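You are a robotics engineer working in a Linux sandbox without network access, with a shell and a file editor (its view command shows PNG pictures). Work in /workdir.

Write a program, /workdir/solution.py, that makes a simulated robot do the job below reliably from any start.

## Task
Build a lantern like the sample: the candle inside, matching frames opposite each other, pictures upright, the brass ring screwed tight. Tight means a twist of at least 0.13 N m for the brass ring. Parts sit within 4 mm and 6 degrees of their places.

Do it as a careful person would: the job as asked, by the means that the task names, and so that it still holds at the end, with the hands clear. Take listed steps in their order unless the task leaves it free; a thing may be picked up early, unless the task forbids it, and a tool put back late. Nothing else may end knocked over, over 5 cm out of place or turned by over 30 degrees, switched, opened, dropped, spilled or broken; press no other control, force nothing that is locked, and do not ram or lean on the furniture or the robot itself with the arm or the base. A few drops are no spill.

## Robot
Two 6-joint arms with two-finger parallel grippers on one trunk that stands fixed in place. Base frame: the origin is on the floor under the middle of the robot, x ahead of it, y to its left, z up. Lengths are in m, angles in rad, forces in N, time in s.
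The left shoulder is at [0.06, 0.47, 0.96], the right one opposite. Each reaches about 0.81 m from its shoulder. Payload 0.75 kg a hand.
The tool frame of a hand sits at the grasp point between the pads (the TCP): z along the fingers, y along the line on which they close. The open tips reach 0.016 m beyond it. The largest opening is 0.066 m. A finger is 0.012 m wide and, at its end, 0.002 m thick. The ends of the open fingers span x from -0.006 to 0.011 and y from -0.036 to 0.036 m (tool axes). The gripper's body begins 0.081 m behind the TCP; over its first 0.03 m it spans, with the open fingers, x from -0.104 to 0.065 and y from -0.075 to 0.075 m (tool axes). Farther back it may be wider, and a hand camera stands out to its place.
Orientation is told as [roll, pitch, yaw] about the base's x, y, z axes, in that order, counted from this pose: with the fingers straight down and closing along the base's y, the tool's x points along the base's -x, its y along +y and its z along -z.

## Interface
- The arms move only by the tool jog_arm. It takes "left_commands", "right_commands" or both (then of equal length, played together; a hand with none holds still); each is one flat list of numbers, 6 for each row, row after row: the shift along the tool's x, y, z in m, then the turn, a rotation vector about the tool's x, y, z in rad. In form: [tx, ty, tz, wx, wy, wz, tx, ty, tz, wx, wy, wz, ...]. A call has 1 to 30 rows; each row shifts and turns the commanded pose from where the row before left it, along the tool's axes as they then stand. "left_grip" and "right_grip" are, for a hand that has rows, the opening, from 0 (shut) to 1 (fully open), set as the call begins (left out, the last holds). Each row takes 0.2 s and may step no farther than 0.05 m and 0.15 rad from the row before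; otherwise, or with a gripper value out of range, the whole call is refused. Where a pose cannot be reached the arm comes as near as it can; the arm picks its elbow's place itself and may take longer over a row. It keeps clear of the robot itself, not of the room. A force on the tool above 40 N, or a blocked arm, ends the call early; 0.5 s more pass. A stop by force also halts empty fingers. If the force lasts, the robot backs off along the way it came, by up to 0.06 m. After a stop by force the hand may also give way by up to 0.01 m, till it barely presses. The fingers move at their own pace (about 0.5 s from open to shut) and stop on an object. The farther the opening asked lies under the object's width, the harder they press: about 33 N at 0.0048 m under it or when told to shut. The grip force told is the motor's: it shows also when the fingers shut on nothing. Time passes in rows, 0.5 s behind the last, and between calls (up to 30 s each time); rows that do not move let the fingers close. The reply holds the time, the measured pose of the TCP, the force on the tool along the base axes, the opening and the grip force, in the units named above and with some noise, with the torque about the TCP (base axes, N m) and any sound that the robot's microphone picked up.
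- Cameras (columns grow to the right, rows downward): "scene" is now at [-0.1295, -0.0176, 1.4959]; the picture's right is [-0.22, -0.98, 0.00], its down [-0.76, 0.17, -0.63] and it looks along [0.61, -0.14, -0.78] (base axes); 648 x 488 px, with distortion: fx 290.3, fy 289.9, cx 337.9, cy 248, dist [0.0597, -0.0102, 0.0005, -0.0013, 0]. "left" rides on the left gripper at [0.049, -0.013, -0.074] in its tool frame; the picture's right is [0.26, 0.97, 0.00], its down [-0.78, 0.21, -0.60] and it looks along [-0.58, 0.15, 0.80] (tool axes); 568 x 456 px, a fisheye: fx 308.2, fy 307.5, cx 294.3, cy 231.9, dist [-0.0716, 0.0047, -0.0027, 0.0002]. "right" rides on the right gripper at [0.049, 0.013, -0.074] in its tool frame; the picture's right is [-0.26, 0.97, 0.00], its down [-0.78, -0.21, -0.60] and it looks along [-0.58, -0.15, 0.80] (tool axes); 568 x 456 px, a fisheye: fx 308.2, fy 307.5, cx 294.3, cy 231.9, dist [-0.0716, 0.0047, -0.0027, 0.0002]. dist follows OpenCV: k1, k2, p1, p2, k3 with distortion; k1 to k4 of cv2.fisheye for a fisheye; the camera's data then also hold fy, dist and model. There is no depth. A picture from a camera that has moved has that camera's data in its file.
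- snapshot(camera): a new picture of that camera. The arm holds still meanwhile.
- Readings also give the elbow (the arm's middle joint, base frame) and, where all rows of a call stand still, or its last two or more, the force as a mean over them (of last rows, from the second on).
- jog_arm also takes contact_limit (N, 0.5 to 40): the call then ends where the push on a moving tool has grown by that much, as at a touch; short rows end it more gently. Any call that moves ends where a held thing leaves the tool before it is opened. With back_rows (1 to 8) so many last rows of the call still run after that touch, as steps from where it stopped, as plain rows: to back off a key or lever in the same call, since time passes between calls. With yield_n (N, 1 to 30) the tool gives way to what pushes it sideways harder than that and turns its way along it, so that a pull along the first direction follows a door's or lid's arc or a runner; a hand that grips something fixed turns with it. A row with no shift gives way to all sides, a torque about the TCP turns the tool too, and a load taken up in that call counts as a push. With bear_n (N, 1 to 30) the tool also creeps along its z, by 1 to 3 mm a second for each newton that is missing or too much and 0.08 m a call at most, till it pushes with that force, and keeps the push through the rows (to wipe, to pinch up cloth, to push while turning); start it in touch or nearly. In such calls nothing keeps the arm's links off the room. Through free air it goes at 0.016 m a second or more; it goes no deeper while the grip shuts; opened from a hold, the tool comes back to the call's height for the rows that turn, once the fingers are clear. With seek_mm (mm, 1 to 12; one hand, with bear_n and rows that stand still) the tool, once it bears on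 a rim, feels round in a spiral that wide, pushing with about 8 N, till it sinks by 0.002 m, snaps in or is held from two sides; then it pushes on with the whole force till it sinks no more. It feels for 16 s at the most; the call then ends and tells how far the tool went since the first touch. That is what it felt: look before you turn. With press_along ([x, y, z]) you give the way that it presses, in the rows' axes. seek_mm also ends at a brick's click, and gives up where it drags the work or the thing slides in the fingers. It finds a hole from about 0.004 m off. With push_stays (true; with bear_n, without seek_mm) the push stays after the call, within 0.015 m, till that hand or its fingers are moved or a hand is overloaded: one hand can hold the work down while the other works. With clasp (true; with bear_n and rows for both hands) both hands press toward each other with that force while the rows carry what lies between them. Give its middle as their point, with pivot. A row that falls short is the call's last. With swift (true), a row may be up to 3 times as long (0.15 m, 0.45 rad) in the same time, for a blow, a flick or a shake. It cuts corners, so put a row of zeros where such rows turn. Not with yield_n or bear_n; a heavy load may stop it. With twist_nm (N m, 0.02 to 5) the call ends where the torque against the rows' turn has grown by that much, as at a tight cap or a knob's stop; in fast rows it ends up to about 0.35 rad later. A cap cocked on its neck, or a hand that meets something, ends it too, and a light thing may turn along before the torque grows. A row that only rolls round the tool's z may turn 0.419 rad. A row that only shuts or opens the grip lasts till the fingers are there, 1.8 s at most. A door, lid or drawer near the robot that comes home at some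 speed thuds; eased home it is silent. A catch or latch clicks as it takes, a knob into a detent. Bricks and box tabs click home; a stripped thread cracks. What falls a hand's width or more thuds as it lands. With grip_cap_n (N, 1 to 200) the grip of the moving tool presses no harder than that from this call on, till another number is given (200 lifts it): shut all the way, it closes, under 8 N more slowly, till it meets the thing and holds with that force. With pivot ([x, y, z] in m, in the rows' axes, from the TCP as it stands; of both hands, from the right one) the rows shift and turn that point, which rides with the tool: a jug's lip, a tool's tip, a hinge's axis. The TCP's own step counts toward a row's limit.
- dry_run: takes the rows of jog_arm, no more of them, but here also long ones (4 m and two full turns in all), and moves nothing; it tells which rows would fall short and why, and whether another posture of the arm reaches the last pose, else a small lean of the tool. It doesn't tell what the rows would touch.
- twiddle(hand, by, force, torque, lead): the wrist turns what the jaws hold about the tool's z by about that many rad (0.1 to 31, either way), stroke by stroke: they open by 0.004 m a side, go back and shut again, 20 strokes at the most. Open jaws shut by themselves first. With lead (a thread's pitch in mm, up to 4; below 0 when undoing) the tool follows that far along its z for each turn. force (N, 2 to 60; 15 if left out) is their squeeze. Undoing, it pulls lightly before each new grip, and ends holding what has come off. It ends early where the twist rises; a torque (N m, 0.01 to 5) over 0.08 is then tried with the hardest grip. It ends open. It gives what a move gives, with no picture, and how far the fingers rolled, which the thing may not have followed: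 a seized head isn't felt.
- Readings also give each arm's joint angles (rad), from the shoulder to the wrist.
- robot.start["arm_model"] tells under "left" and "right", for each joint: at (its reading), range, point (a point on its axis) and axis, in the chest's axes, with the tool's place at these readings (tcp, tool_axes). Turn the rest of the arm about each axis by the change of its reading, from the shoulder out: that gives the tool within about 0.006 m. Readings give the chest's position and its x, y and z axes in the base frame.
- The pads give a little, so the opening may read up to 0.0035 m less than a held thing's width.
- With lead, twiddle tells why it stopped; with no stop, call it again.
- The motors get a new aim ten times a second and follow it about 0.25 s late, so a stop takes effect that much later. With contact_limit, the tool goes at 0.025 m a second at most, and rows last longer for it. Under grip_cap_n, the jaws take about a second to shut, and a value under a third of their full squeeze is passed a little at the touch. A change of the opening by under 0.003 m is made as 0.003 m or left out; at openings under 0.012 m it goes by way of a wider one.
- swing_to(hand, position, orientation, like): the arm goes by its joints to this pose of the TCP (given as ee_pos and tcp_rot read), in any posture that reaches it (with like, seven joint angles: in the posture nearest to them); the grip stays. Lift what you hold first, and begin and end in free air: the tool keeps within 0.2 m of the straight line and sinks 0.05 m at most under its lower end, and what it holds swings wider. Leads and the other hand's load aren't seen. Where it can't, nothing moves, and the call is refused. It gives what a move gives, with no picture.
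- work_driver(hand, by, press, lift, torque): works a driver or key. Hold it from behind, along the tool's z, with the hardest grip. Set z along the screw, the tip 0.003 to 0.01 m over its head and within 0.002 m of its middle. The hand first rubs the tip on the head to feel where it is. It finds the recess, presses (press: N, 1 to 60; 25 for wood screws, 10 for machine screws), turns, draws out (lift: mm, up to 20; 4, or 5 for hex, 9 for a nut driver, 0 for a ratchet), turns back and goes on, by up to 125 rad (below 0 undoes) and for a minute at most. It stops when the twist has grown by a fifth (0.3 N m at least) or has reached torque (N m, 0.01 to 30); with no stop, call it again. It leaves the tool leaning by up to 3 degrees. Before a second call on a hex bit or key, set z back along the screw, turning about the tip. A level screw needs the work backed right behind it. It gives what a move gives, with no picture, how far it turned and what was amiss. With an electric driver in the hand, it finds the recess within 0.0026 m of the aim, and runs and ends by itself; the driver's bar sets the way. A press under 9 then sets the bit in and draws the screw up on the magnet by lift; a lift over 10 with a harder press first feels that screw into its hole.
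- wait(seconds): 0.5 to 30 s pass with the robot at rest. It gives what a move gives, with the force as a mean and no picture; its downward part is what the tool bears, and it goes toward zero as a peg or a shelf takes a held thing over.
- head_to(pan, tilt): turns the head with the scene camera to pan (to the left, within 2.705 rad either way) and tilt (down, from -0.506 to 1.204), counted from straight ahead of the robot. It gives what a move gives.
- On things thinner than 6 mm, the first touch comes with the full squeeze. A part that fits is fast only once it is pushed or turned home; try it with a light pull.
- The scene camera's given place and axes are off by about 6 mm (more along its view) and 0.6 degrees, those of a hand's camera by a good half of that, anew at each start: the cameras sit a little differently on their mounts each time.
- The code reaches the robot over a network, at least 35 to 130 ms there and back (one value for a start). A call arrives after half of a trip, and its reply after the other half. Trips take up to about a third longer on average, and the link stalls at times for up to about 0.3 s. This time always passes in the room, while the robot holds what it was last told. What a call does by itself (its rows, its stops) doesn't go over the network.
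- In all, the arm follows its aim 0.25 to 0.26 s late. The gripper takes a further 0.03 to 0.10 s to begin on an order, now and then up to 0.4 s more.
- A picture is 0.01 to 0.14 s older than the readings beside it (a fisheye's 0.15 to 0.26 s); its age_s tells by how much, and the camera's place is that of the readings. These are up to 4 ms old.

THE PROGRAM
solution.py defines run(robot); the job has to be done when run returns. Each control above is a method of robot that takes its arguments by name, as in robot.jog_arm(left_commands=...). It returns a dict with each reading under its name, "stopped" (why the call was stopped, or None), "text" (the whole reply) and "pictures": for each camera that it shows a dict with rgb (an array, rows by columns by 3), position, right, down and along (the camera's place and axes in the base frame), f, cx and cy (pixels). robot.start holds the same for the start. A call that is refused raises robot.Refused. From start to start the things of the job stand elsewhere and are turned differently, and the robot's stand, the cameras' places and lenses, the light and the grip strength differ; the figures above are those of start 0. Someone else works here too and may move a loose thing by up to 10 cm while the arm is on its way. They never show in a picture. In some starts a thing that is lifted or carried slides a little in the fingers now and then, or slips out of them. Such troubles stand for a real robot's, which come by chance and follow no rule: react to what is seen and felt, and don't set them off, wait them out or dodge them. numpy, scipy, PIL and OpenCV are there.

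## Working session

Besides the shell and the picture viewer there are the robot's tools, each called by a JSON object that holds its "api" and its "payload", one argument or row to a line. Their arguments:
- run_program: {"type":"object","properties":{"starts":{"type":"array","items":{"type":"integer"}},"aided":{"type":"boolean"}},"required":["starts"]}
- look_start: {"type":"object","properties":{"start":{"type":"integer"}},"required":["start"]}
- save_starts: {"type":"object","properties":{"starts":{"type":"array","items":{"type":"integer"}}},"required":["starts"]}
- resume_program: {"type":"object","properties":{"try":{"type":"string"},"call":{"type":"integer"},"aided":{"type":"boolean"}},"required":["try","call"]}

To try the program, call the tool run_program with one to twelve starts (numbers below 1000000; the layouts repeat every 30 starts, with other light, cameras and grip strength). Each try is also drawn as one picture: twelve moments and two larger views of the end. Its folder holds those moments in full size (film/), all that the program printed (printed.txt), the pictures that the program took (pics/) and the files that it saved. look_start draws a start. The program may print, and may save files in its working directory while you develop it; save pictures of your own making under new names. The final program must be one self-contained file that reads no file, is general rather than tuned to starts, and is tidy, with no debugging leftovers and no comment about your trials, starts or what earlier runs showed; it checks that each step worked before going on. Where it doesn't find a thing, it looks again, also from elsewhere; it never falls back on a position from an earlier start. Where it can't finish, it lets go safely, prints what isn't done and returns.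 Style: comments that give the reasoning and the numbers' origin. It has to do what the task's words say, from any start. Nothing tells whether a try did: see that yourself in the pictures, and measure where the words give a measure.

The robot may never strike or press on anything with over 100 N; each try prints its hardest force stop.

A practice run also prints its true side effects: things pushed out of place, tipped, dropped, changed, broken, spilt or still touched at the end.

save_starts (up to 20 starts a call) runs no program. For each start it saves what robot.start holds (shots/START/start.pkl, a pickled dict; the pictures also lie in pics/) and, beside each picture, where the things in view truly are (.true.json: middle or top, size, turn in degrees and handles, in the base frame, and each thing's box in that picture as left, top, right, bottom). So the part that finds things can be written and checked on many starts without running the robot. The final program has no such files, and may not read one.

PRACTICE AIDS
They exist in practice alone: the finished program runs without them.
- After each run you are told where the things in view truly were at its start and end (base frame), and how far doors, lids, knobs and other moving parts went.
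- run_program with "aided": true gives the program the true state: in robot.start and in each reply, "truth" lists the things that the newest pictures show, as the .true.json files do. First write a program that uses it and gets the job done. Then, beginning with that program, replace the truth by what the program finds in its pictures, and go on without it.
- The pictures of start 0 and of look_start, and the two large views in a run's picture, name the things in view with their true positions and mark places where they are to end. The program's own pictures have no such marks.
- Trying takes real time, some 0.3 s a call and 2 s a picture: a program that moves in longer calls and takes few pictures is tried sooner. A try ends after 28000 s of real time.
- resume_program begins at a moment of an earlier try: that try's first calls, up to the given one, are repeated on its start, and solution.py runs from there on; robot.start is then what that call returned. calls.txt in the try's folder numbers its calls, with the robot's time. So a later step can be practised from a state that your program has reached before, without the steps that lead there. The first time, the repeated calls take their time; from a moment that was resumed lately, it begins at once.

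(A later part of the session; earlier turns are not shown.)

```bash
cd /workdir && cat src/e_survey.py src/f_cell.py src/g_job.py
```

```text
# ------------------------------------------------------------- calibration

def doubt(across, up, lean, yaw):
    """A doubt from millimetres and degrees."""
    return np.array([across * MM, across * MM, up * MM,
                     lean * DEG, lean * DEG, yaw * DEG])


ON_TABLE = doubt(10, 0.3, 0.1, 8)
FIXED = doubt(0.01, 0.01, 0.01, 0.01)
RAW_CAMERA = doubt(20, 20, 4, 4)        # "2 to 6 degrees" off the readings
SURVEYED_CAMERA = doubt(0.8, 0.8, 0.2, 0.2)


class Survey:
    """Finds each arm's joint offsets and camera mount from pictures of the
    lantern's base, whose many sharp edges fix the camera's pose to about
    0.1 mm. Those 12 numbers an arm explain it to about 0.4 mm."""

    def __init__(self, arms):
        self.arms = arms
        self.places = []        # x, y and yaw, for each place the base has had
        self.sights = []
        self.found = np.zeros((len(arms), 12))

    def new_place(self, T):
        self.places.append([T[0, 3], T[1, 3], heading(T[:, 0])])

    def base(self, places=None, index=-1):
        x, y, yaw = (self.places if places is None else places)[index]
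        return standing((x, y, TABLE), yaw)

    def add(self, arm, q, camera_in_base, cov):
        left_over = np.diag(doubt(0.4, 0.4, 0.1, 0.1) ** 2)
        whiten = np.linalg.inv(np.linalg.cholesky(cov + left_over))
        self.sights.append((self.arms.index(arm), q, len(self.places) - 1,
                            inv(camera_in_base), whiten))
        spread = np.r_[[0.03] * 6, doubt(4, 4, 0.5, 0.5)]

        def residuals(x):
            found, places = x[:24].reshape(2, 12), x[24:].reshape(-1, 3)
            parts = [(found / spread).ravel()]
            for a, q, place, back, whiten in self.sights:
                camera = (self.arms[a].fk(q + found[a, :6])
                          @ self.arms[a].told_mount @ twist(found[a, 6:]))
                parts.append(whiten @ twist_of(
                    back @ inv(self.base(places, place)) @ camera))
            return np.concatenate(parts)

        best = least_squares(residuals, np.r_[self.found.ravel(),
                                              np.ravel(self.places)],
                             loss='soft_l1', f_scale=3, x_scale=0.01,
                             ftol=1e-3, max_nfev=8)
        self.found = best.x[:24].reshape(2, 12)
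        self.places = best.x[24:].reshape(-1, 3).tolist()
        self.residuals = best.fun[24:].reshape(-1, 6)
        for arm, found in zip(self.arms, self.found):
            arm.goal = arm.fk(arm.ik(arm.goal) - arm.offsets + found[:6])
            arm.offsets = found[:6]
            arm.mount = arm.told_mount @ twist(found[6:])


# ---------------------------------------------------- getting about, looking
TRAVEL_GAP = 0.025      # a travelling tool strays by up to 15 mm
BACK = shift(z=-0.05)   # from a grip to where the fingers are clear of it
PLATFORM = Body('platform', Shape().solid(box(0.3, 1.2, 0.7, 0.835, 0.025)),
                np.eye(4))      # the robot's own stand


class Cell:
    """The two arms and what is known of the things on the table."""

    def __init__(self, robot):
        self.link = Link(robot)
        self.left, self.right = self.link.arms
        self.survey = Survey(self.link.arms)
        self.things = []

    def other(self, arm):
        return self.right if arm is self.left else self.left

    def rest(self, *but):
        return [thing for thing in self.things if thing not in but]

    def obstacles(self, arm):
        other = self.other(arm)
        held = [body for load in (arm.load, other.load) if load
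                for body in (load, *load.riders)]
        return self.rest(*held) + other.bodies(other.goal) + [PLATFORM]

    @staticmethod
    def room(arm, T, obstacles, width=None):
        """The least gap between an arm, at a pose, and its surroundings."""
        bodies = arm.bodies(T, width)
        return min([body.gap(thing) for body in bodies for thing in obstacles]
                   + [(carry(body.T, body.shape.dots)[:, 2] - TABLE).min()
                      for body in bodies])

    def route(self, arm, start, goal):
        """The simplest way from start to goal that keeps its distance:
        straight, over the top, or round one side. Near an end that is itself
        close to something, it may only draw away."""
        obstacles = self.obstacles(arm)
        ends = [(T[:3, 3], self.room(arm, T, obstacles)) for T in (start, goal)]
        across = np.cross(Z, level(heading(goal[:3, 3] - start[:3, 3])))
        ways = [[goal]]
        for aside in (0, 0.06, -0.06, 0.12, -0.12):
            for z in max(start[2, 3], goal[2, 3]) + np.arange(0, 0.25, 0.03):
                a, b = (arm.raised(T, z - T[2, 3]) for T in (start, goal))
                bend = [arm.raised(shift(*aside * across) @ T, 0) for T in (a, b)]
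                ways.append([a, *(bend if aside else []), b, goal])
        for gap, some in ((TRAVEL_GAP, ways[:10]), (0.6 * TRAVEL_GAP, ways)):
            for way in some:
                poses = arm.path(start, way)
                if poses and all(
                        self.room(arm, T, obstacles) > min([gap] + [
                            room - 2 * MM + 0.1 * norm(T[:3, 3] - place)
                            for place, room in ends]) for T in poses):
                    return way
        return None

    def travel(self, arm, goal):
        way = self.route(arm, arm.goal, goal)
        if way is None:
            raise Trouble(f'the {arm.hand} arm finds no free way')
        arm.trim[:] = 0
        arm.move(*way)

    @staticmethod
    def home(arm):
        """Where an arm waits, above and beside the work."""
        side = np.sign(arm.shoulder[1])
        return pointing((0.3, 0.34 * side, 1.08), -0.5 * side, 0)

    def viewpoint(self, arm, target, distance, azimuth, slant, roll=0,
                  keep_off=()):
        """A free pose in reach whose camera looks at a point from about that
        distance, towards that azimuth and slanted that much from the plumb.
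        The point then shows over the gap between the fingers, 16 degrees off
        their line; the camera sits 7 degrees to one side of that gap."""
        obstacles = self.obstacles(arm)
        changes = itertools.product(range(14), range(-8, 15), range(-4, 5))
        for farther, flatter, round_ in sorted(
                changes, key=lambda c: c[0] + abs(c[1]) + 2 * abs(c[2])):
            angle = np.clip(slant + 3 * DEG * flatter, 0, 80 * DEG)
            way = azimuth + 10 * DEG * round_
            T = (pointing((0, 0, 0), way, angle) @ turn(roll * Z)
                 @ turn(16 * DEG * Y) @ turn(-7 * DEG * np.sign(arm.mount[1, 3]) * X))
            sight = level(way) * np.sin(angle) - Z * np.cos(angle)
            T[:3, 3] = (target - (distance + 0.015 * farther) * sight
                        - T[:3, :3] @ arm.mount[:3, 3])
            if (arm.reaches(T, 0.015)
                    and self.room(arm, T, obstacles) > TRAVEL_GAP
                    and all(body.gap(kept) > 2 * TRAVEL_GAP
                            for body in arm.bodies(T) for kept in keep_off)):
                return T
        raise Trouble(f'the {arm.hand} arm finds no place to look from')

    def snapshot(self, arm, camera_doubt=SURVEYED_CAMERA):
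        """A View from where the hand is. A picture is up to 0.26 s old, so
        the arm rests first."""
        self.link.call('wait', seconds=0.5)
        picture = self.link.call('snapshot', camera=arm.hand)['pictures']
        view = View(picture[arm.hand], arm.tool() @ arm.mount, camera_doubt)
        fingers = Body('fingers', finger_shape(arm.width + 2 * MM), arm.tool())
        if arm.load:
            view.near = [fingers]
        else:
            view.blank(fingers.shape, fingers.T)
        other = self.other(arm)
        for body in other.bodies(other.tool())[:2]:
            if norm(body.T[:3, 3] - view.T[:3, 3]) < 0.6:
                view.blank(body.shape, body.T)
        return view

    def easiest(self, arm, thing, poses, grip, lift, width):
        """Of a thing's poses, the one in which a grip (a tool pose in the
        thing's axes) is free, can lift it so far, and bends the wrist least."""
        obstacles = self.rest(thing, *thing.riders) + [PLATFORM]
        for pose in sorted(poses, key=lambda T: norm(arm.ik(T @ grip)[[3, 5]])):
            T = pose @ grip
            if (all(arm.reaches(U, 8 * MM)
                    for U in (T, T @ BACK, arm.above(T, lift)))
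                    and all(self.room(arm, U, obstacles, width) > 4 * MM
                            for U in (T, T @ BACK))):
                return pose
        return None

    def grasp_for(self, arms, thing, grips, starts, ends, lift, width):
        """The first grip with which an arm can take a thing in one of the
        poses `starts` and set it down in one of the `ends`. Returns the arm,
        the grip and these two poses."""
        for grip, arm in itertools.product(grips, arms):
            start = self.easiest(arm, thing, starts, grip, 0.02, width)
            if start is not None:
                end = self.easiest(arm, thing, ends, grip, lift, width)
                if end is not None:
                    return arm, grip, start, end
        raise Trouble(f'no hand can get at the {thing.name}')

# ------------------------------------------------------------------ the job
TRAY_FLOOR = 0.756
LOOSE = doubt(10, 3, 0.7, 8)    # a thing at rest, as one arm sees it
TUMBLED = doubt(6, 6, 15, 20)
# The pads leave a held thing free only in their own plane, its x-z plane.
IN_HAND = np.r_[3 * MM, 1 * MM, 2 * MM, 0.4 * DEG, 2 * DEG, 0.4 * DEG]
OTHER_CAMERA = doubt(4, 4, 0.7, 0.7)
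SURE = 0.5                      # true fits have support over 0.65, false 0.3
SMALL_TURNS = (-6, 0, 6)
# Distance, azimuth, slant and roll of the pictures that calibrate an arm.
SURVEY_VIEWS = [(0.25, 0, 10, 0), (0.22, 35, 35, 0), (0.22, -35, 35, 0),
                (0.25, 0, 45, 0), (0.22, 0, 20, 70), (0.22, 0, 20, -70)]
SEARCH_VIEWS = [(0.33, 0, 15), (0.33, -40, 30), (0.33, 40, 30), (0.42, 0, 5)]
HALVES = QUARTERS[::2]


def ring_rests(spot):
    """The poses in which the ring may rest: on its nut, or on its side, where
    the eye droops by some 10 degrees and may lean on something."""
    middle = shift(spot[0], spot[1], TRAY_FLOOR + 0.008)
    return spun(shift(spot[0], spot[1], TRAY_FLOOR), range(0, 180, 20)) + [
        T @ turn(roll * DEG * Z) @ shift(z=-0.02) for roll in range(0, 180, 36)
        for T in spun(middle @ turn(100 * DEG * X), range(0, 360, 15))]


def tilted(point, azimuths=(0,)):
    """Grips at a point, from the upright one to those that reach farther."""
    return [pointing(point, azimuth, tilt * DEG) for azimuth in azimuths
            for tilt in (0, 10, 15, 20, 25, 30, 35, 40, 45, -20, -30, -40)]


class Job(Cell):

    def look_at(self, arm, point, distance, azimuth=0, slant=20, roll=0,
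                camera_doubt=FIXED):
        """Take a View of a point. Angles are in degrees, the azimuth counted
        from the way out from the shoulder."""
        self.travel(arm, self.viewpoint(
            arm, point, distance, heading(point - arm.shoulder) + azimuth * DEG,
            slant * DEG, roll * DEG))
        return self.snapshot(arm, camera_doubt)

    def first_sight(self, arm):
        base = self.base
        view = self.look_at(arm, base.T[:3, 3], 0.38, camera_doubt=RAW_CAMERA)
        base.doubt = FIXED
        cov = find([view], base, 0.16, spun(base.T, range(0, 90, 6)))
        NOTE('first', base.support, base.T[:3, 3])
        if not self.survey.places:
            self.survey.new_place(base.T)
        base.T = min((base.T @ quarter for quarter in QUARTERS), key=lambda T:
                     norm(twist_of(inv(self.survey.base()) @ T)[3:]))
        self.survey.add(arm, arm.q, inv(base.T) @ view.T, cov[6:, 6:])
        base.T = self.survey.base()

    def calibrate(self, arm):
        base = self.base
        self.first_sight(arm)
        for place in SURVEY_VIEWS:
            view = self.look_at(arm, carry(base.T, BASE_HIGH * Z), *place,
                                RAW_CAMERA)
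            cov = find([view], base, 0.04, spun(base.T, SMALL_TURNS))
            NOTE('calib', round(base.support, 2))
            self.survey.add(arm, arm.q, inv(base.T) @ view.T, cov[6:, 6:])
            base.T = self.survey.base()

    def search(self, arm, thing, span, turns):
        """Look for a thing within a span of its pose, from one place after
        another."""
        guess = thing.T
        for place in SEARCH_VIEWS:
            view = self.look_at(arm, carry(guess, thing.shape.middle), *place)
            find([view], thing, span, spun(guess, turns), self.rest(thing))
            NOTE('search', thing.name, round(thing.support, 2), thing.T[:3, 3] * 1e3)
            if thing.support > SURE:
                return
        thing.T = guess
        raise Trouble(f'the {thing.name} is not to be seen')

    def find_ring(self):
        arm, ring = self.right, self.ring
        guess = carry(ring.T, RING.middle)
        ring.doubt = TUMBLED
        for place in SEARCH_VIEWS:
            view = self.look_at(arm, guess, *place)
            for spot in sorted(view.spots('brass', TRAY_FLOOR + 0.01), key=lambda spot: norm(spot - guess)):
                if norm(spot - guess) > 0.25: continue
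                find([view], ring, 0.016, ring_rests(spot), self.rest(ring))
                NOTE('ring spot', spot * 1e3, round(ring.support, 2))
                if ring.support > 0.4:
                    views = [self.look_at(arm, spot, 0.18, azimuth, 25, 0, SURVEYED_CAMERA) for azimuth in (-50, 30)]
                    find(views, ring, 0.016, ring_rests(spot), self.rest(ring))
                    NOTE('ring', round(ring.support, 2), carry(ring.T, 0.0237 * Z) * 1e3, lean_of(ring.T) / DEG)
                    if ring.support > SURE:
                        return
        raise Trouble('the ring is not to be seen')

    def find_rack(self):
        arm = self.left
        self.board = Body('board', BOARD, standing(
            self.base.T[:3, 3] + 0.24 * Y, -np.pi / 2))
        self.stock = self.board.riders = {Body('post', POST, None): T for T in POST_PLACES}
        for colour, T in zip(['white'] * 2 + ['green'] * 2, FRAME_PLACES):
            self.stock[Body(colour + ' frame', FRAMES[colour], None)] = T
        rack = self.board.whole(LOOSE)
        view = self.look_at(arm, rack.T[:3, 3] + 0.06 * Z, 0.33)
        find([view], rack, 0.08, spun(rack.T, range(-16, 17, 4)))
        NOTE('rack', rack.support, rack.T[:3, 3])
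        self.board.T = rack.T
        self.things += [*self.stock, self.board]

    def measure(self, arm, thing, thing_doubt=LOOSE, span=0.012):
        view = self.snapshot(arm, FIXED)
        was = thing.T
        if thing in self.stock:
            # A post alone shows its turn only to 4 degrees, enough to wedge
            # it in its hole. The row of parts shows it to a tenth of that.
            rack = self.board.whole(LOOSE)
            find([view], rack, span, None, self.rest(self.board, *self.stock))
            self.board.T = rack.T
            thing.doubt = doubt(1, 0.3, 0.3, 0.1)
            NOTE('rack', round(rack.support, 2))
            fit([view], [thing], self.rest(thing), 4)
        else:
            thing.doubt = thing_doubt
            find([view], thing, span, None, self.rest(thing))
        NOTE('measure', thing.name, round(thing.support, 2),
             twist_of(inv(was) @ thing.T) * 1e3)

    def take(self, arm, thing, grip, opening, thing_doubt=LOOSE):
        """Come down on a thing with open jaws, and shut them on it."""
        arm.grip(opening)
        self.travel(arm, thing.T @ grip @ BACK)
        self.measure(arm, thing, thing_doubt)
        arm.glide([thing.T @ grip @ shift(z=-back) for back in (0.03, 0.01, 0)])
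        NOTE('take miss', arm.miss() * 1e3)
        arm.grip(0)
        # The jaws bring the thing to their middle and square it to them.
        off = twist_of(inv(thing.T @ grip) @ arm.tool()) * [1, 0, 1, 0, 1, 0]
        arm.load, arm.hold = thing, inv(grip @ twist(off))
        NOTE('width', arm.width, arm.squeeze)

    def release(self, arm, opening):
        thing = arm.load
        thing.T = arm.tool() @ arm.hold
        arm.grip(opening)
        arm.load = None
        arm.goal = arm.tool()
        arm.move(arm.goal @ BACK, step=0.012)

    def bring_base(self):
        arm, base = self.right, self.base
        front = carry(self.board.T, BOARD.dots)[:, 0].min()
        spot = Body('spot', BASE, standing(
            (front + 0.04, self.board.T[1, 3] - 0.25, TABLE), 0))
        while spot.gap(self.board) > 0.012:
            spot.T = shift(y=2 * MM) @ spot.T
        grips = sorted(tilted((0, 0.031, 0.034), (0, np.pi)),
                       key=lambda T: T[2, 2])
        _, grip, base.T, end = self.grasp_for(
            [arm], base, grips, [base.T @ q for q in QUARTERS],
            [spot.T @ q for q in QUARTERS], 0.06, 0.032)
        self.take(arm, base, grip, 0.032)
        end = min((end @ quarter for quarter in QUARTERS if arm.reaches(end @ quarter @ grip, 8 * MM)), key=lambda T: norm(twist_of(inv(base.T) @ T)[3:]))
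        arm.move(shift(z=3 * MM) @ arm.goal, shift(z=3 * MM) @ end @ grip,
                 end @ grip, step=0.01)
        self.release(arm, 0.032)
        self.measure(arm, base)
        base.T = min((base.T @ quarter for quarter in QUARTERS),
                     key=lambda T: abs(heading(T[:, 0])))

    def watch(self, arm, target, low, slant=45):
        """Bring the other hand's camera to where it sees a target, clear of
        an arm that will come down to the pose `low`."""
        other = self.other(arm)
        self.travel(other, self.viewpoint(
            other, target, 0.27, heading(target - other.shoulder), slant * DEG, 0,
            arm.bodies(arm.goal) + arm.bodies(low) + arm.bodies(low @ BACK)))

    def sight(self, arm, part, seat, part_doubt):
        """Find a part and its seat as both hands see them, in this arm's
        terms. The other arm's terms differ by up to 5 mm, so its camera is
        first placed by the seat."""
        own = self.snapshot(arm, FIXED)
        side = self.snapshot(self.other(arm), OTHER_CAMERA)
        whole = seat.whole(FIXED)
        others = self.rest(part, seat, *seat.riders)
        was = part.T, seat.T, side.T
        part.doubt = part_doubt
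        find([side], whole, 0.012, None, others + [part])
        side.T, whole.T = seat.T @ inv(whole.T) @ side.T, seat.T
        whole.doubt = LOOSE
        for reach in (10, 5):
            fit([own, side], [part, whole], others, reach)
        seat.T = whole.T
        NOTE('sight', round(part.support, 2), twist_of(inv(was[0]) @ part.T) * 1e3, round(whole.support, 2), twist_of(inv(was[1]) @ seat.T) * 1e3, twist_of(inv(was[2]) @ side.T) * 1e3)

    def sight_load(self, arm, seat):
        arm.load.T = arm.tool() @ arm.hold
        self.sight(arm, arm.load, seat, IN_HAND)
        arm.hold = inv(arm.tool()) @ arm.load.T

    def insert(self, arm, place, deep, lift, slant=45):
        """Set the load into its hole, whose floor is at `place` on the base."""
        def pose(height):
            return (self.base.T @ place @ shift(z=deep + height)
                    @ inv(arm.hold))

        def foot():
            return twist_of(inv(self.base.T @ place @ shift(z=deep))
                            @ arm.tool() @ arm.hold)

        self.travel(arm, arm.above(pose(-deep), lift))
        self.watch(arm, carry(self.base.T @ place, min(0.05, 0.1 - place[2, 3]) * Z), pose(-deep), slant)
        self.sight_load(arm, self.base)
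        arm.glide([arm.above(pose(-deep), deep + h) for h in
                   np.r_[np.arange(lift - deep - 0.01, 0.025, -0.03), 0.018]], arm.hold)
        for peck in range(8):
            self.sight_load(arm, self.base)
            aside = shift(*0.12 * MM * peck * level(2.4 * peck))
            arm.glide([aside @ pose(h * MM) for h in (12, 7, 3)], arm.hold)
            NOTE('hover', foot() * 1e3)
            arm.move(aside @ pose(-4 * MM), step=1 * MM, rest=1)
            NOTE('try', peck, foot() * 1e3)
            if foot()[2] < -1.2 * MM:
                arm.move(pose(-deep / 2 - 2 * MM), step=2 * MM, rest=1)
                NOTE('half', foot() * 1e3)
            if foot()[2] < -0.3 * deep:
                arm.move(pose(-deep - 2 * MM), step=2 * MM, rest=1)
                NOTE('down', foot() * 1e3)
            if foot()[2] < -0.55 * deep:
                return
            arm.move(pose(0.018), step=0.006)
        raise Trouble('does not go in')

    def mount(self, part, place, deep, lift, grips, turns, opening, arms, slant=45):
        arm, grip, part.T, end = self.grasp_for(
            arms, part, grips, [part.T @ T for T in turns],
            [self.base.T @ place @ T for T in turns], lift, opening)
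        NOTE('=====', part.name, arm.hand, 'tilt', round(np.arccos(-grip[2, 2]) / DEG), grip[0, 3])
        place = inv(self.base.T) @ end
        other = self.other(arm)
        if norm(other.goal[:3, 3] - self.home(other)[:3, 3]) > 0.02:
            self.travel(other, self.home(other))
        if part in self.stock:
            self.stock[part] = inv(self.board.T) @ part.T
        self.take(arm, part, grip, opening, doubt(10, 3, 0.7, 0.01) if part.shape is CANDLE else LOOSE)
        self.stock.pop(part, None)
        start = arm.goal
        arm.move(shift(z=0.02) @ start, step=0.005)
        NOTE('lifted', (arm.tool() - arm.goal)[:3, 3] * 1e3, arm.force)
        self.insert(arm, place, deep, lift, slant)
        self.release(arm, opening)
        part.T = self.base.T @ place
        self.sight(arm, part, self.base, doubt(2, 2, 1, 0.5))
        NOTE('final', twist_of(inv(self.base.T @ place) @ part.T) * 1e3)
        self.base.riders[part] = place

    def stand_ring(self, spot):
        """A lying ring is taken by its nut with the hand tilted over the eye,
        and set down with the hand tilted the other way. Where there is no
        room for that, it is first laid down afresh."""
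        arm, ring, opening = self.right, self.ring, 0.044
        for _ in range(4):
            droop = lean_of(ring.T)
            if droop < 15 * DEG:
                return
            nut = carry(ring.T, NUT_HIGH / 2 * Z)
            here = standing(nut, heading(-ring.T[:, 2]))
            in_nut = inv(here) @ ring.T

            def grips(*tilts):
                return [inv(in_nut) @ pointing((0, 0, 0), 0, tilt * DEG) @ turn(roll * DEG * Z) @ shift(z=-0.01)
                        for tilt, roll in tilts]

            slanted = grips((47, 0), (41, 180))
            upright = [T @ in_nut for T in spun(shift(*spot + 9 * MM * Z) @ turn(88 * DEG * Y), range(0, 360, 15))]
            lying = [T @ in_nut for T in spun(shift(*spot + NUT_RADIUS * Z), range(0, 360, 15))]
            try:
                _, grip, _, end = self.grasp_for([arm], ring, slanted, [ring.T], upright, 0.05, opening)
            except Trouble:
                _, _, end, _ = self.grasp_for([arm], ring, slanted, lying, upright, 0.05, opening)
                _, grip, _, end = self.grasp_for([arm], ring, grips((0, 0), (0, 180)), [ring.T], [end], 0.05, opening)
            NOTE('===== ring', 'tilt', round(np.arccos(-(ring.T @ grip)[2, 2]) / DEG), round(lean_of(end) / DEG))
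            self.take(arm, ring, grip, opening, doubt(3, 3, 2, 5))
            arm.move(shift(z=0.05) @ arm.goal, step=0.01)
            self.travel(arm, shift(z=0.03) @ end @ inv(arm.hold))
            arm.glide([shift(z=h * MM) @ end @ inv(arm.hold) for h in (15, 6, -2)], arm.hold)
            NOTE('set', arm.miss() * 1e3, arm.width)
            self.release(arm, opening)
            self.find_ring()
        raise Trouble('the ring does not stand up')

    def start_ring(self):
        """Set the ring on the stud."""
        arm, ring, roof = self.right, self.ring, self.roof
        ring.T = standing(ring.T[:3, 3], heading(ring.T[:, 0]))
        _, grip, ring.T, _ = self.grasp_for(
            [arm], ring, [pointing((0, 0, 0.029), 0, 0)], [ring.T @ T for T in HALVES], [ring.T], 0.02, 0.03)
        self.take(arm, ring, grip, 0.03)
        arm.move(shift(z=0.09) @ arm.goal, step=0.01)

        def pose(height, yaw):
            return standing(carry(roof.T, (STUD_TOP + height) * Z), yaw) @ inv(arm.hold)

        def foot():
            return twist_of(inv(standing(carry(roof.T, STUD_TOP * Z), yaw)) @ arm.tool() @ arm.hold)

        # The jaws close along the other camera's line of sight.
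        yaw = heading(roof.T[:3, 3] - self.left.shoulder) + np.pi / 2
        yaw = min((yaw, yaw + np.pi), key=lambda y: abs(arm.ik(pose(0, y))[5] + np.pi / 2))
        self.travel(arm, pose(0.03, yaw))
        self.watch(arm, carry(roof.T, STUD_TOP * Z), pose(0, yaw), 65)
        self.sight_load(arm, roof)
        arm.glide([pose(0.02, yaw), pose(0.012, yaw)], arm.hold)
        for peck in range(10):
            self.sight_load(arm, roof)
            aside = shift(*0.12 * MM * peck * level(2.4 * peck))
            arm.glide([aside @ pose(h * MM, yaw) for h in (8, 5, 2)], arm.hold)
            NOTE('hover', foot() * 1e3)
            arm.move(aside @ pose(-4 * MM, yaw), step=1 * MM, rest=1)
            NOTE('try', peck, foot() * 1e3)
            self.sight_load(arm, roof)
            NOTE('seen', foot() * 1e3)
            if foot()[2] < -1.5 * MM and norm(foot()[:2]) < 1.2 * MM:
                return yaw
            arm.move(pose(0.012, yaw), step=0.006)
        raise Trouble('the ring does not go on the stud')
```

```bash
cd /workdir && for f in dev/dbg.py dev/setup.py dev/e9.py dev/e11.py dev/dry.py dev/dryall.sh dev/fake.py dev/off.py dev/m.py dev/summ.py; do echo "=== $f"; cat $f; done
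```

```text
=== dev/dbg.py

# ---- development logging (not part of the final program)
import pickle, time
np.set_printoptions(precision=2, suppress=True, linewidth=170)
LOG = []
CELL = []
_init = Cell.__init__
def _init2(self, robot): _init(self, robot); CELL.append(self)
Cell.__init__ = _init2
_notes = open('notes.txt', 'w')
def NOTE(*a):
    print(f'[{len(LOG)}]', *a, file=_notes, flush=True)
_call = Link.call
def _logged(self, name, **k):
    r = _call(self, name, **k)
    st = {a.hand: dict(q=a.q.copy(), aim=a.aim.copy(), goal=a.goal.copy(), tool=a.tool(), hold=a.hold.copy(), off=a.offsets.copy(), mount=a.mount.copy(), width=a.width, trim=a.trim.copy(), way=a.way.copy()) for a in self.arms}
    if name == 'snapshot' and CELL: st['things'] = [(t.name, t.T.copy(), [a.hand for a in self.arms if a.load is t]) for t in CELL[0].things]
    LOG.append((name, k, r, st))
    if r.get('stopped') or 'out of reach' in r['text'] or 'sound' in r['text'] or 'heard' in r['text']:
        NOTE('  !!', name, [l for l in r['text'].split('\n') if not l.startswith(('left_', 'right_', 'chest', 'head', 'time'))])
    return r
Link.call = _logged
def save_log(robot):
    pickle.dump((robot.start, LOG), open('log.pkl', 'wb'))
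_travel = Cell.travel
def _travel_logged(self, arm, goal):
    try: _travel(self, arm, goal)
    except Trouble:
        obs = self.obstacles(arm)
        def worst(T):
            g, a, b = min((b.gap(o), b.name, o.name) for b in arm.bodies(T) for o in obs); return f'{g*1e3:.0f}:{a}-{b}'
        NOTE('no way', arm.hand, arm.goal[:3, 3], arm.ik(arm.goal), worst(arm.goal), '->', goal[:3, 3], arm.ik(goal), worst(goal))
        for z in max(arm.goal[2, 3], goal[2, 3]) + np.array([0, .06, .12]):
            way = [arm.raised(T, z - T[2, 3]) for T in (arm.goal, goal)]
            P = arm.path(arm.goal, way + [goal])
            NOTE('   ', P and [worst(T) for T in P][::2])
        raise
Cell.travel = _travel_logged
=== dev/setup.py
def setup(job):
    l,r=job.left,job.right
    for a in (l,r): a.swing(job.home(a))
    job.stock={}
    job.base=Body('base',BASE,standing((.42,-.04,TABLE),0))
    unknown=Body('unknown',Shape().solid(box(1,2,.7,.875,.7)),np.eye(4)); job.things=[unknown]
    job.calibrate(l); 
    rest=job.rest
    job.find_rack(); job.travel(l,job.home(l)); job.calibrate(r)
    keep=Body('keep',Shape().solid(box(.6,.4,.7,1.01,.45,-.65)),np.eye(4)); job.things.append(keep)
    b=job.base.T[:3,3]
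    roof=job.roof=Body('roof',ROOF,standing((b[0],b[1]-.29,TRAY_FLOOR),0),LOOSE)
    job.rest=lambda *but: rest(*but) if not any(x in (roof,sample,candle) for x in but) else [t for t in rest(*but) if t not in (unknown,keep)]
    sample=Body('sample',ROOF,None,LOOSE); candle=job.candle=Body('candle',CANDLE,None,doubt(10,3,.7,.01))
    job.search(r,roof,.12,range(0,90,7))
    sample.T=standing((*(roof.T[:2,3]-[0,.21]),.897),0); job.search(r,sample,.12,range(0,90,7))
    sample.shape=Shape().add(ROOF,np.eye(4)).add(RING,shift(z=CAP_TOP)).solid(box(.14,.14,-.147,0))
    job.things.remove(unknown); job.things.remove(keep); job.things+=[job.base,roof,sample]; job.rest=rest
    candle.T=standing((*(roof.T[:2,3]+[.03,.125]),TRAY_FLOOR),0); job.search(r,candle,.12,[0]); job.things.append(candle)
    job.ring=Body('ring',RING,standing((*(roof.T[:2,3]+[-.04,.125]),TRAY_FLOOR),0))
=== dev/e9.py
def run(robot):
    job=Job(robot); l,r=job.left,job.right
    try:
        for a in (l,r): a.swing(job.home(a))
        job.base=Body('base',BASE,standing((.42,-.04,TABLE),0))
        unknown=Body('unknown',Shape().solid(box(1,2,.7,.875,.7)),np.eye(4)); job.things=[unknown]
        for a in (r,l):
            job.calibrate(a)
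            if a is l: job.find_rack()
            else:
                job.things.append(Body('sample',Shape().solid(box(.6,.4,.7,1.01,.45,-.65)),np.eye(4)))
                for dy,d,az,sl in ((-.28,.36,0,20),(-.42,.45,0,15),(-.17,.25,-30,30)): job.look_at(r,job.base.T[:3,3]+dy*Y,d,az,sl)
            job.travel(a,job.home(a))
        job.things.remove(unknown); job.things.append(job.base); base=job.base
        job.bring_base()
        FG=[pointing((-g,0,.104),0,t*DEG) for t,g in ((0,0),(10,0),(15,0),(20,0),(20,.01),(25,.01),(25,.02),(30,.02),(35,.02),(35,.028),(40,.028),(45,.028))]
        parts=list(job.stock); z=BASE_HIGH-HOLE_DEEP
        for part,q in zip(parts[:4],(3,2,0,1)):
            job.mount(part,QUARTERS[q]@shift(.05,.05,z),HOLE_DEEP,.05,tilted((0,0,.104)),QUARTERS,.04,(l,r))
        for part,q in zip([parts[k] for k in (6,5,4,7)],(3,0,2,1)):
            job.mount(part,QUARTERS[q]@shift(0,.05,z),HOLE_DEEP,.128,FG,QUARTERS[::2],.034,(l,r))
    except Trouble as e: print('TROUBLE',e); NOTE('TROUBLE',e)
    finally: save_log(robot)
=== dev/e11.py
def run(robot):
    job=Job(robot); l,r=job.left,job.right
    try:
        setup(job); roof,ring,candle=job.roof,job.ring,job.candle
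        job.bring_base()
        spot=np.r_[candle.T[:2,3],TRAY_FLOOR]
        job.mount(candle,shift(z=BASE_HIGH-.008),.008,.04,tilted((0,0,.045)),[turn(k*DEG*Z) for k in range(0,360,15)],.056,[r])
        job.travel(l,job.home(l))
        job.find_ring(); job.things.append(ring)
        job.stand_ring(spot)
        yaw=job.start_ring()
        axis=carry(roof.T,CAP_TOP*Z); hold=r.hold; r.trim[:]=0
        def pose(h,y): return standing(axis+h*Z,y)@inv(hold)
        def foot(): return twist_of(inv(standing(axis,yaw))@r.tool()@hold)*1e3
        h=.005; limits=[(5,.15),(8,.2),(12,.3),(18,.45),(25,.7)]; lim=0
        for stroke in range(18):
            F,tw=limits[lim]
            r.goal=r.tool(); r.move(pose(h-.001,yaw),rest=1); f0=foot(); r.press(F); NOTE('press',f0[:3],foot()[:3],r.force)
            stopped=False
            for k in range(1,4):
                try: r.move(pose(h-.001,yaw-k*60*DEG),step=.02 if lim==0 else .008,rest=1,twist_nm=tw)
                except Trouble: stopped=True
                NOTE('turn',stroke,k,F,tw,foot(),'lag',round(r.miss()[5]*1e3,1),r.force,r.torque,r.width)
                if stopped: NOTE(LOG[-1][2]['text'][:300]); break
            r.press(0); r.goal=r.tool()
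            r.load=None; r.grip(.046)
            ring.T=r.tool()@hold; was=roof.T; job.sight(r,ring,roof,doubt(2,3,1,4)); rel=twist_of(inv(roof.T@shift(z=CAP_TOP))@ring.T)*1e3
            NOTE('   rel',rel,'roof',twist_of(inv(was)@roof.T)*1e3)
            h=max(h-.0005,0)
            if stopped:
                lim+=1
                if lim==len(limits): break
                yaw=heading(ring.T[:,0]); 
                while r.ik(pose(0,yaw))[5]>0 : yaw+=np.pi
            cur=heading((r.goal@hold)[:,0])
            r.move(pose(h+.001,cur+((yaw-cur+.3)%(2*np.pi)-.3)/2),pose(h+.001,yaw),step=.035,rest=1); r.grip(0); r.load=ring
        r.move(shift(z=.08)@r.goal); job.snapshot(l)
        NOTE([t for t in LOG[-1][2].get('truth',[]) if 'ring' in t['name'] or 'roof' in t['name']])
    except Trouble as e: print('TROUBLE',e); NOTE('TROUBLE',e)
    finally: save_log(robot)
=== dev/dry.py
# dry run of solution.py on the kinematic fake, with vision replaced by the truth
import os,sys,traceback; sys.path.insert(0,'/workdir/dev'); os.makedirs(f'/workdir/tmp/dry{sys.argv[1]}',exist_ok=True); os.chdir(f'/workdir/tmp/dry{sys.argv[1]}')
exec(open('/workdir/dev/off.py').read()); import fake
for s in map(int,sys.argv[1:]):
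    ns={}; exec(compile(open('/workdir/solution.py').read(),'solution.py','exec'),ns); seen=set()
    def find_(views,body,*a,**k):
        n={'base':'lantern base','board':'slotted board','roof':'lantern roof','candle':'cream candle','ring':'brass ring','sample':'sample lantern'}.get(body.name)
        if n and n not in seen:
            seen.add(n)
            if n=='sample lantern': body.T=TT(one(s,'lantern roof'),.897); body.T=shift(y=-.19)@body.T@turn(np.pi/4*Z)
            elif n=='brass ring':
                t=one(s,n); ns['RINGT']=body.T=standing(t['centre'],t['yaw']*DEG)@turn(t['tilt']*DEG*X)@shift(z=-.0237)
            else: body.T=TT(one(s,n),.756 if n in('lantern roof','cream candle') else .75) if s!=27 or n!='slotted board' else standing((.49,.2,.75),-1.57)
        elif n=='brass ring' and 5*DEG<lean_of(body.T)<30*DEG: body.T=standing((*body.T[:2,3],.756),heading(body.T[:,0]))
        body.support=1; return np.eye(12)*1e-4
    ns['find']=find_; ns['fit']=lambda v,b,*a,**k: [find_(v,x) for x in b][0]
    ns['View'].spots=lambda self,c,h:[np.array(one(s,'brass ring')['centre']) if 'brass ring' not in seen else ns['CELL'][0].ring.T[:3,3]]
    ns['Arm'].band=lambda self,q:(np.zeros(6),np.zeros(6)); ns['STIFFNESS']=1e9; ns['save_log']=lambda r:0
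    t0=time.time(); R=fake.Robot(s,ns,None)
    try: ns['run'](R)
    except Exception: traceback.print_exc()
    print(s,'calls',R.n,round(time.time()-t0,1),' '.join(l.split('=====')[1].strip().replace('tilt ','').replace('-0.0','').replace(' 0.0','').replace('left','L').replace('right','R').replace('white ','').replace('green ','')+',' for l in open(ns['_notes'].name) if '=====' in l),flush=True)
=== dev/dryall.sh
cd /workdir; (python3 dev/dry.py $(seq 0 14) > tmp/d1.txt 2>&1 & python3 dev/dry.py $(seq 15 29) > tmp/d2.txt 2>&1; wait); cat tmp/d1.txt tmp/d2.txt
=== dev/fake.py
# an ideal kinematic stand-in for the robot, to catch plain bugs before a run
import pickle, numpy as np, sys, time
from scipy.spatial.transform import Rotation
class Robot:
    class Refused(Exception): pass
    def __init__(s, start, ns, truth=None):
        s.start=pickle.load(open(f'/workdir/shots/{start}/start.pkl','rb')); s.ns=ns
        s.start['truth']=truth; s.link=ns['Link'](s); s.T={a.hand:a.fk(a.q) for a in s.link.arms}; s.w={'left':.066,'right':.066}; s.n=0
    def reply(s):
        r=dict(s.start); r['pictures']={}; r['stopped']=None; r['text']=''
        for a in s.link.arms:
            q=a.ik(s.T[a.hand])*a.sense; r[a.hand+'_joint angles']=np.insert(q,2,0); r[a.hand+'_ee_pos']=s.T[a.hand][:3,3]; r[a.hand+'_gripper_width']=s.w[a.hand]
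        s.n+=1; return r
    def swing_to(s,hand,position,orientation):
        T=np.eye(4); T[:3,:3]=Rotation.from_euler('xyz',orientation).as_matrix()@np.diag([-1,1,-1]); T[:3,3]=position; s.T[hand]=T; return s.reply()
    def jog_arm(s,**k):
        for h in s.T:
            for row in np.reshape(k.get(h+'_commands',[]),(-1,6)): s.T[h]=s.T[h]@s.ns['twist'](row)
            if h+'_grip' in k: s.w[h]=k[h+'_grip']*.066
        return s.reply()
    def wait(s,seconds): return s.reply()
    def snapshot(s,camera): return dict(pictures={camera:s.start['pictures'][camera]},text='',stopped=None)
=== dev/off.py
# offline helpers: loads the production code
import glob, pickle, sys, time, json
sys.path.insert(0,'/workdir/dev')
for f in sorted(glob.glob('/workdir/src/[a-z]_*.py')): exec(compile(open(f).read(), f, 'exec'))
from mont import mont
np.set_printoptions(precision=2, suppress=True, linewidth=170)
class Fake:
    def __init__(s, st): s.start=st
def load(run):
    st,L=pickle.load(open(f'/workdir/runs/{run}/log.pkl','rb')); return Link(Fake(st)),L
def draw(view, bodies, others=(), scale=2, crop=None, gamma=1):
    im=(255*((view.rgb-6).clip(0,255)/255)**gamma).astype(np.uint8)[...,::-1].copy()
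    e=cv2.morphologyEx(view.free,cv2.MORPH_GRADIENT,np.ones((2,2)))>0; im[e]=(255,0,255)
    im=cv2.resize(im,None,fx=scale,fy=scale,interpolation=cv2.INTER_CUBIC); U=[]
    for b in bodies:
        P,u,n,c=view.outline(b.shape,b.T,[o for o in (*bodies,*others) if o is not b]); U.append(u)
        for p in u: cv2.circle(im,tuple(int(v) for v in ((p+.5)*scale-.5)*16),int(max(10,5*scale)),(255,255,0),-1,cv2.LINE_AA,4)
    if crop:
        U=np.vstack(U); c=((U.min(0)+U.max(0))/2*scale).astype(int); h=crop//2
        im=cv2.copyMakeBorder(im,crop,crop,crop,crop,0); c=c.clip(0,int(568*scale))+crop; im=im[c[1]-h:c[1]+h,c[0]-h:c[0]+h]
    return im
def truth_of(s):
    th={}
    for c in ['scene','left','right']:
        for t in json.load(open(f'/workdir/shots/{s%30}/pics/000_{c}.true.json'))['things']: th[(t['name'],tuple(t.get('centre',())))]=t
    return list(th.values())
def one(s,name): return [t for t in truth_of(s) if t['name']==name][0]
def mkview(arm,p,dbt=None,width=.066):
    q=arm.ik(camera_pose(p)@inv(arm.told_mount)); T=arm.fk(q+arm.offsets)
    v=View(p,T@arm.mount,SURVEYED_CAMERA if dbt is None else dbt); v.blank(finger_shape(width),T); v.q=q; v.tool=T
    return v
def calib008(s,verbose=False):
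    link,L=load(f'008_start{s}'); t=one(s,'lantern base'); sv=Survey(link.arms)
    b=Body('base',BASE,standing([*t['centre'][:2],TABLE],t['yaw']*DEG),FIXED); V={}
    for h in ('right','left'):
        pics=[r['pictures'][h] for n,k,r,_ in L if n=='snapshot' and k['camera']==h]; arm=link.arms[h=='right']
        for p in pics[1:8]:
            v=mkview(arm,p,RAW_CAMERA); T0=v.T; cov=find([v],b,.04,np.array([-5,0,5])*DEG)
            if not sv.places: sv.new_place(b.T)
            t0=time.time(); sv.add(arm,v.q,inv(b.T)@v.T,cov[6:,6:]); b.T=sv.base()
            if verbose: print(h,f'{time.time()-t0:.2f}s',(b.T[:2,3]-t['centre'][:2])*1e3,np.sqrt(np.diag(cov))[6:]*1e3)
        V[h]=[mkview(arm,p) for p in pics]
    return link,L,sv,V
def views_of(run):
    """every picture of a run as a View, with the calibration of the run's end"""
    link,L=load(run); V=[]
    for i,(n,k,r,st) in enumerate(L):
        if n=='snapshot' and k['camera']!='scene':
            h=k['camera']; arm=link.arms[h=='right']; e=L[-1][3][h]; arm.offsets,arm.mount=e['off'],e['mount']
            T=arm.fk(st[h]['q']+arm.offsets); v=View(r['pictures'][h],T@arm.mount,SURVEYED_CAMERA); v.blank(finger_shape(st[h]['width']),T); v.tool=T; v.hand=h; v.call=i+1; v.q=st[h]['q']; v.T0=v.T.copy(); v.st=st; V.append(v)
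    return link,L,V
def TT(t,z): return standing([*t['centre'][:2],z],t['yaw']*DEG)
=== dev/m.py
#!/usr/bin/env python3
# usage: m.py out cols scale files...
import sys,cv2,os
sys.path.insert(0,'/workdir/dev')
from mont import mont
out,cols,sc=sys.argv[1],int(sys.argv[2]),float(sys.argv[3])
ims=[]
for f in sys.argv[4:]:
    im=cv2.imread(f); im=cv2.resize(im,None,fx=sc,fy=sc,interpolation=cv2.INTER_CUBIC if sc>1 else cv2.INTER_AREA)
    cv2.putText(im,os.path.basename(f)[:-4],(3,14),0,0.5,(0,255,255),1); ims.append(im)
cv2.imwrite(out,mont(ims,cols))
=== dev/summ.py
import json,pickle,numpy as np
def things(s):
    th={}
    for c in ['scene','left','right']:
        for t in json.load(open(f'shots/{s}/pics/000_{c}.true.json'))['things']:
            k=(t['name'],tuple(t.get('centre',())))
            if k not in th: th[k]=t
    return list(th.values())
if __name__=='__main__':
  names=set()
  for s in range(30):
    T=things(s)
    for t in T:
        if t['name'] not in names: names.add(t['name']); print(t)
  for n in ['brass ring','cream candle','lantern base','lantern parts tray','lantern roof','slotted board']:
    print(n)
    for s in range(30):
        for t in things(s):
            if t['name']==n: print('  ',s,t['centre'],t['yaw'],t['tilt'],t['foot_top_z'] if n=='brass ring' else '',end=';')
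    print()
```

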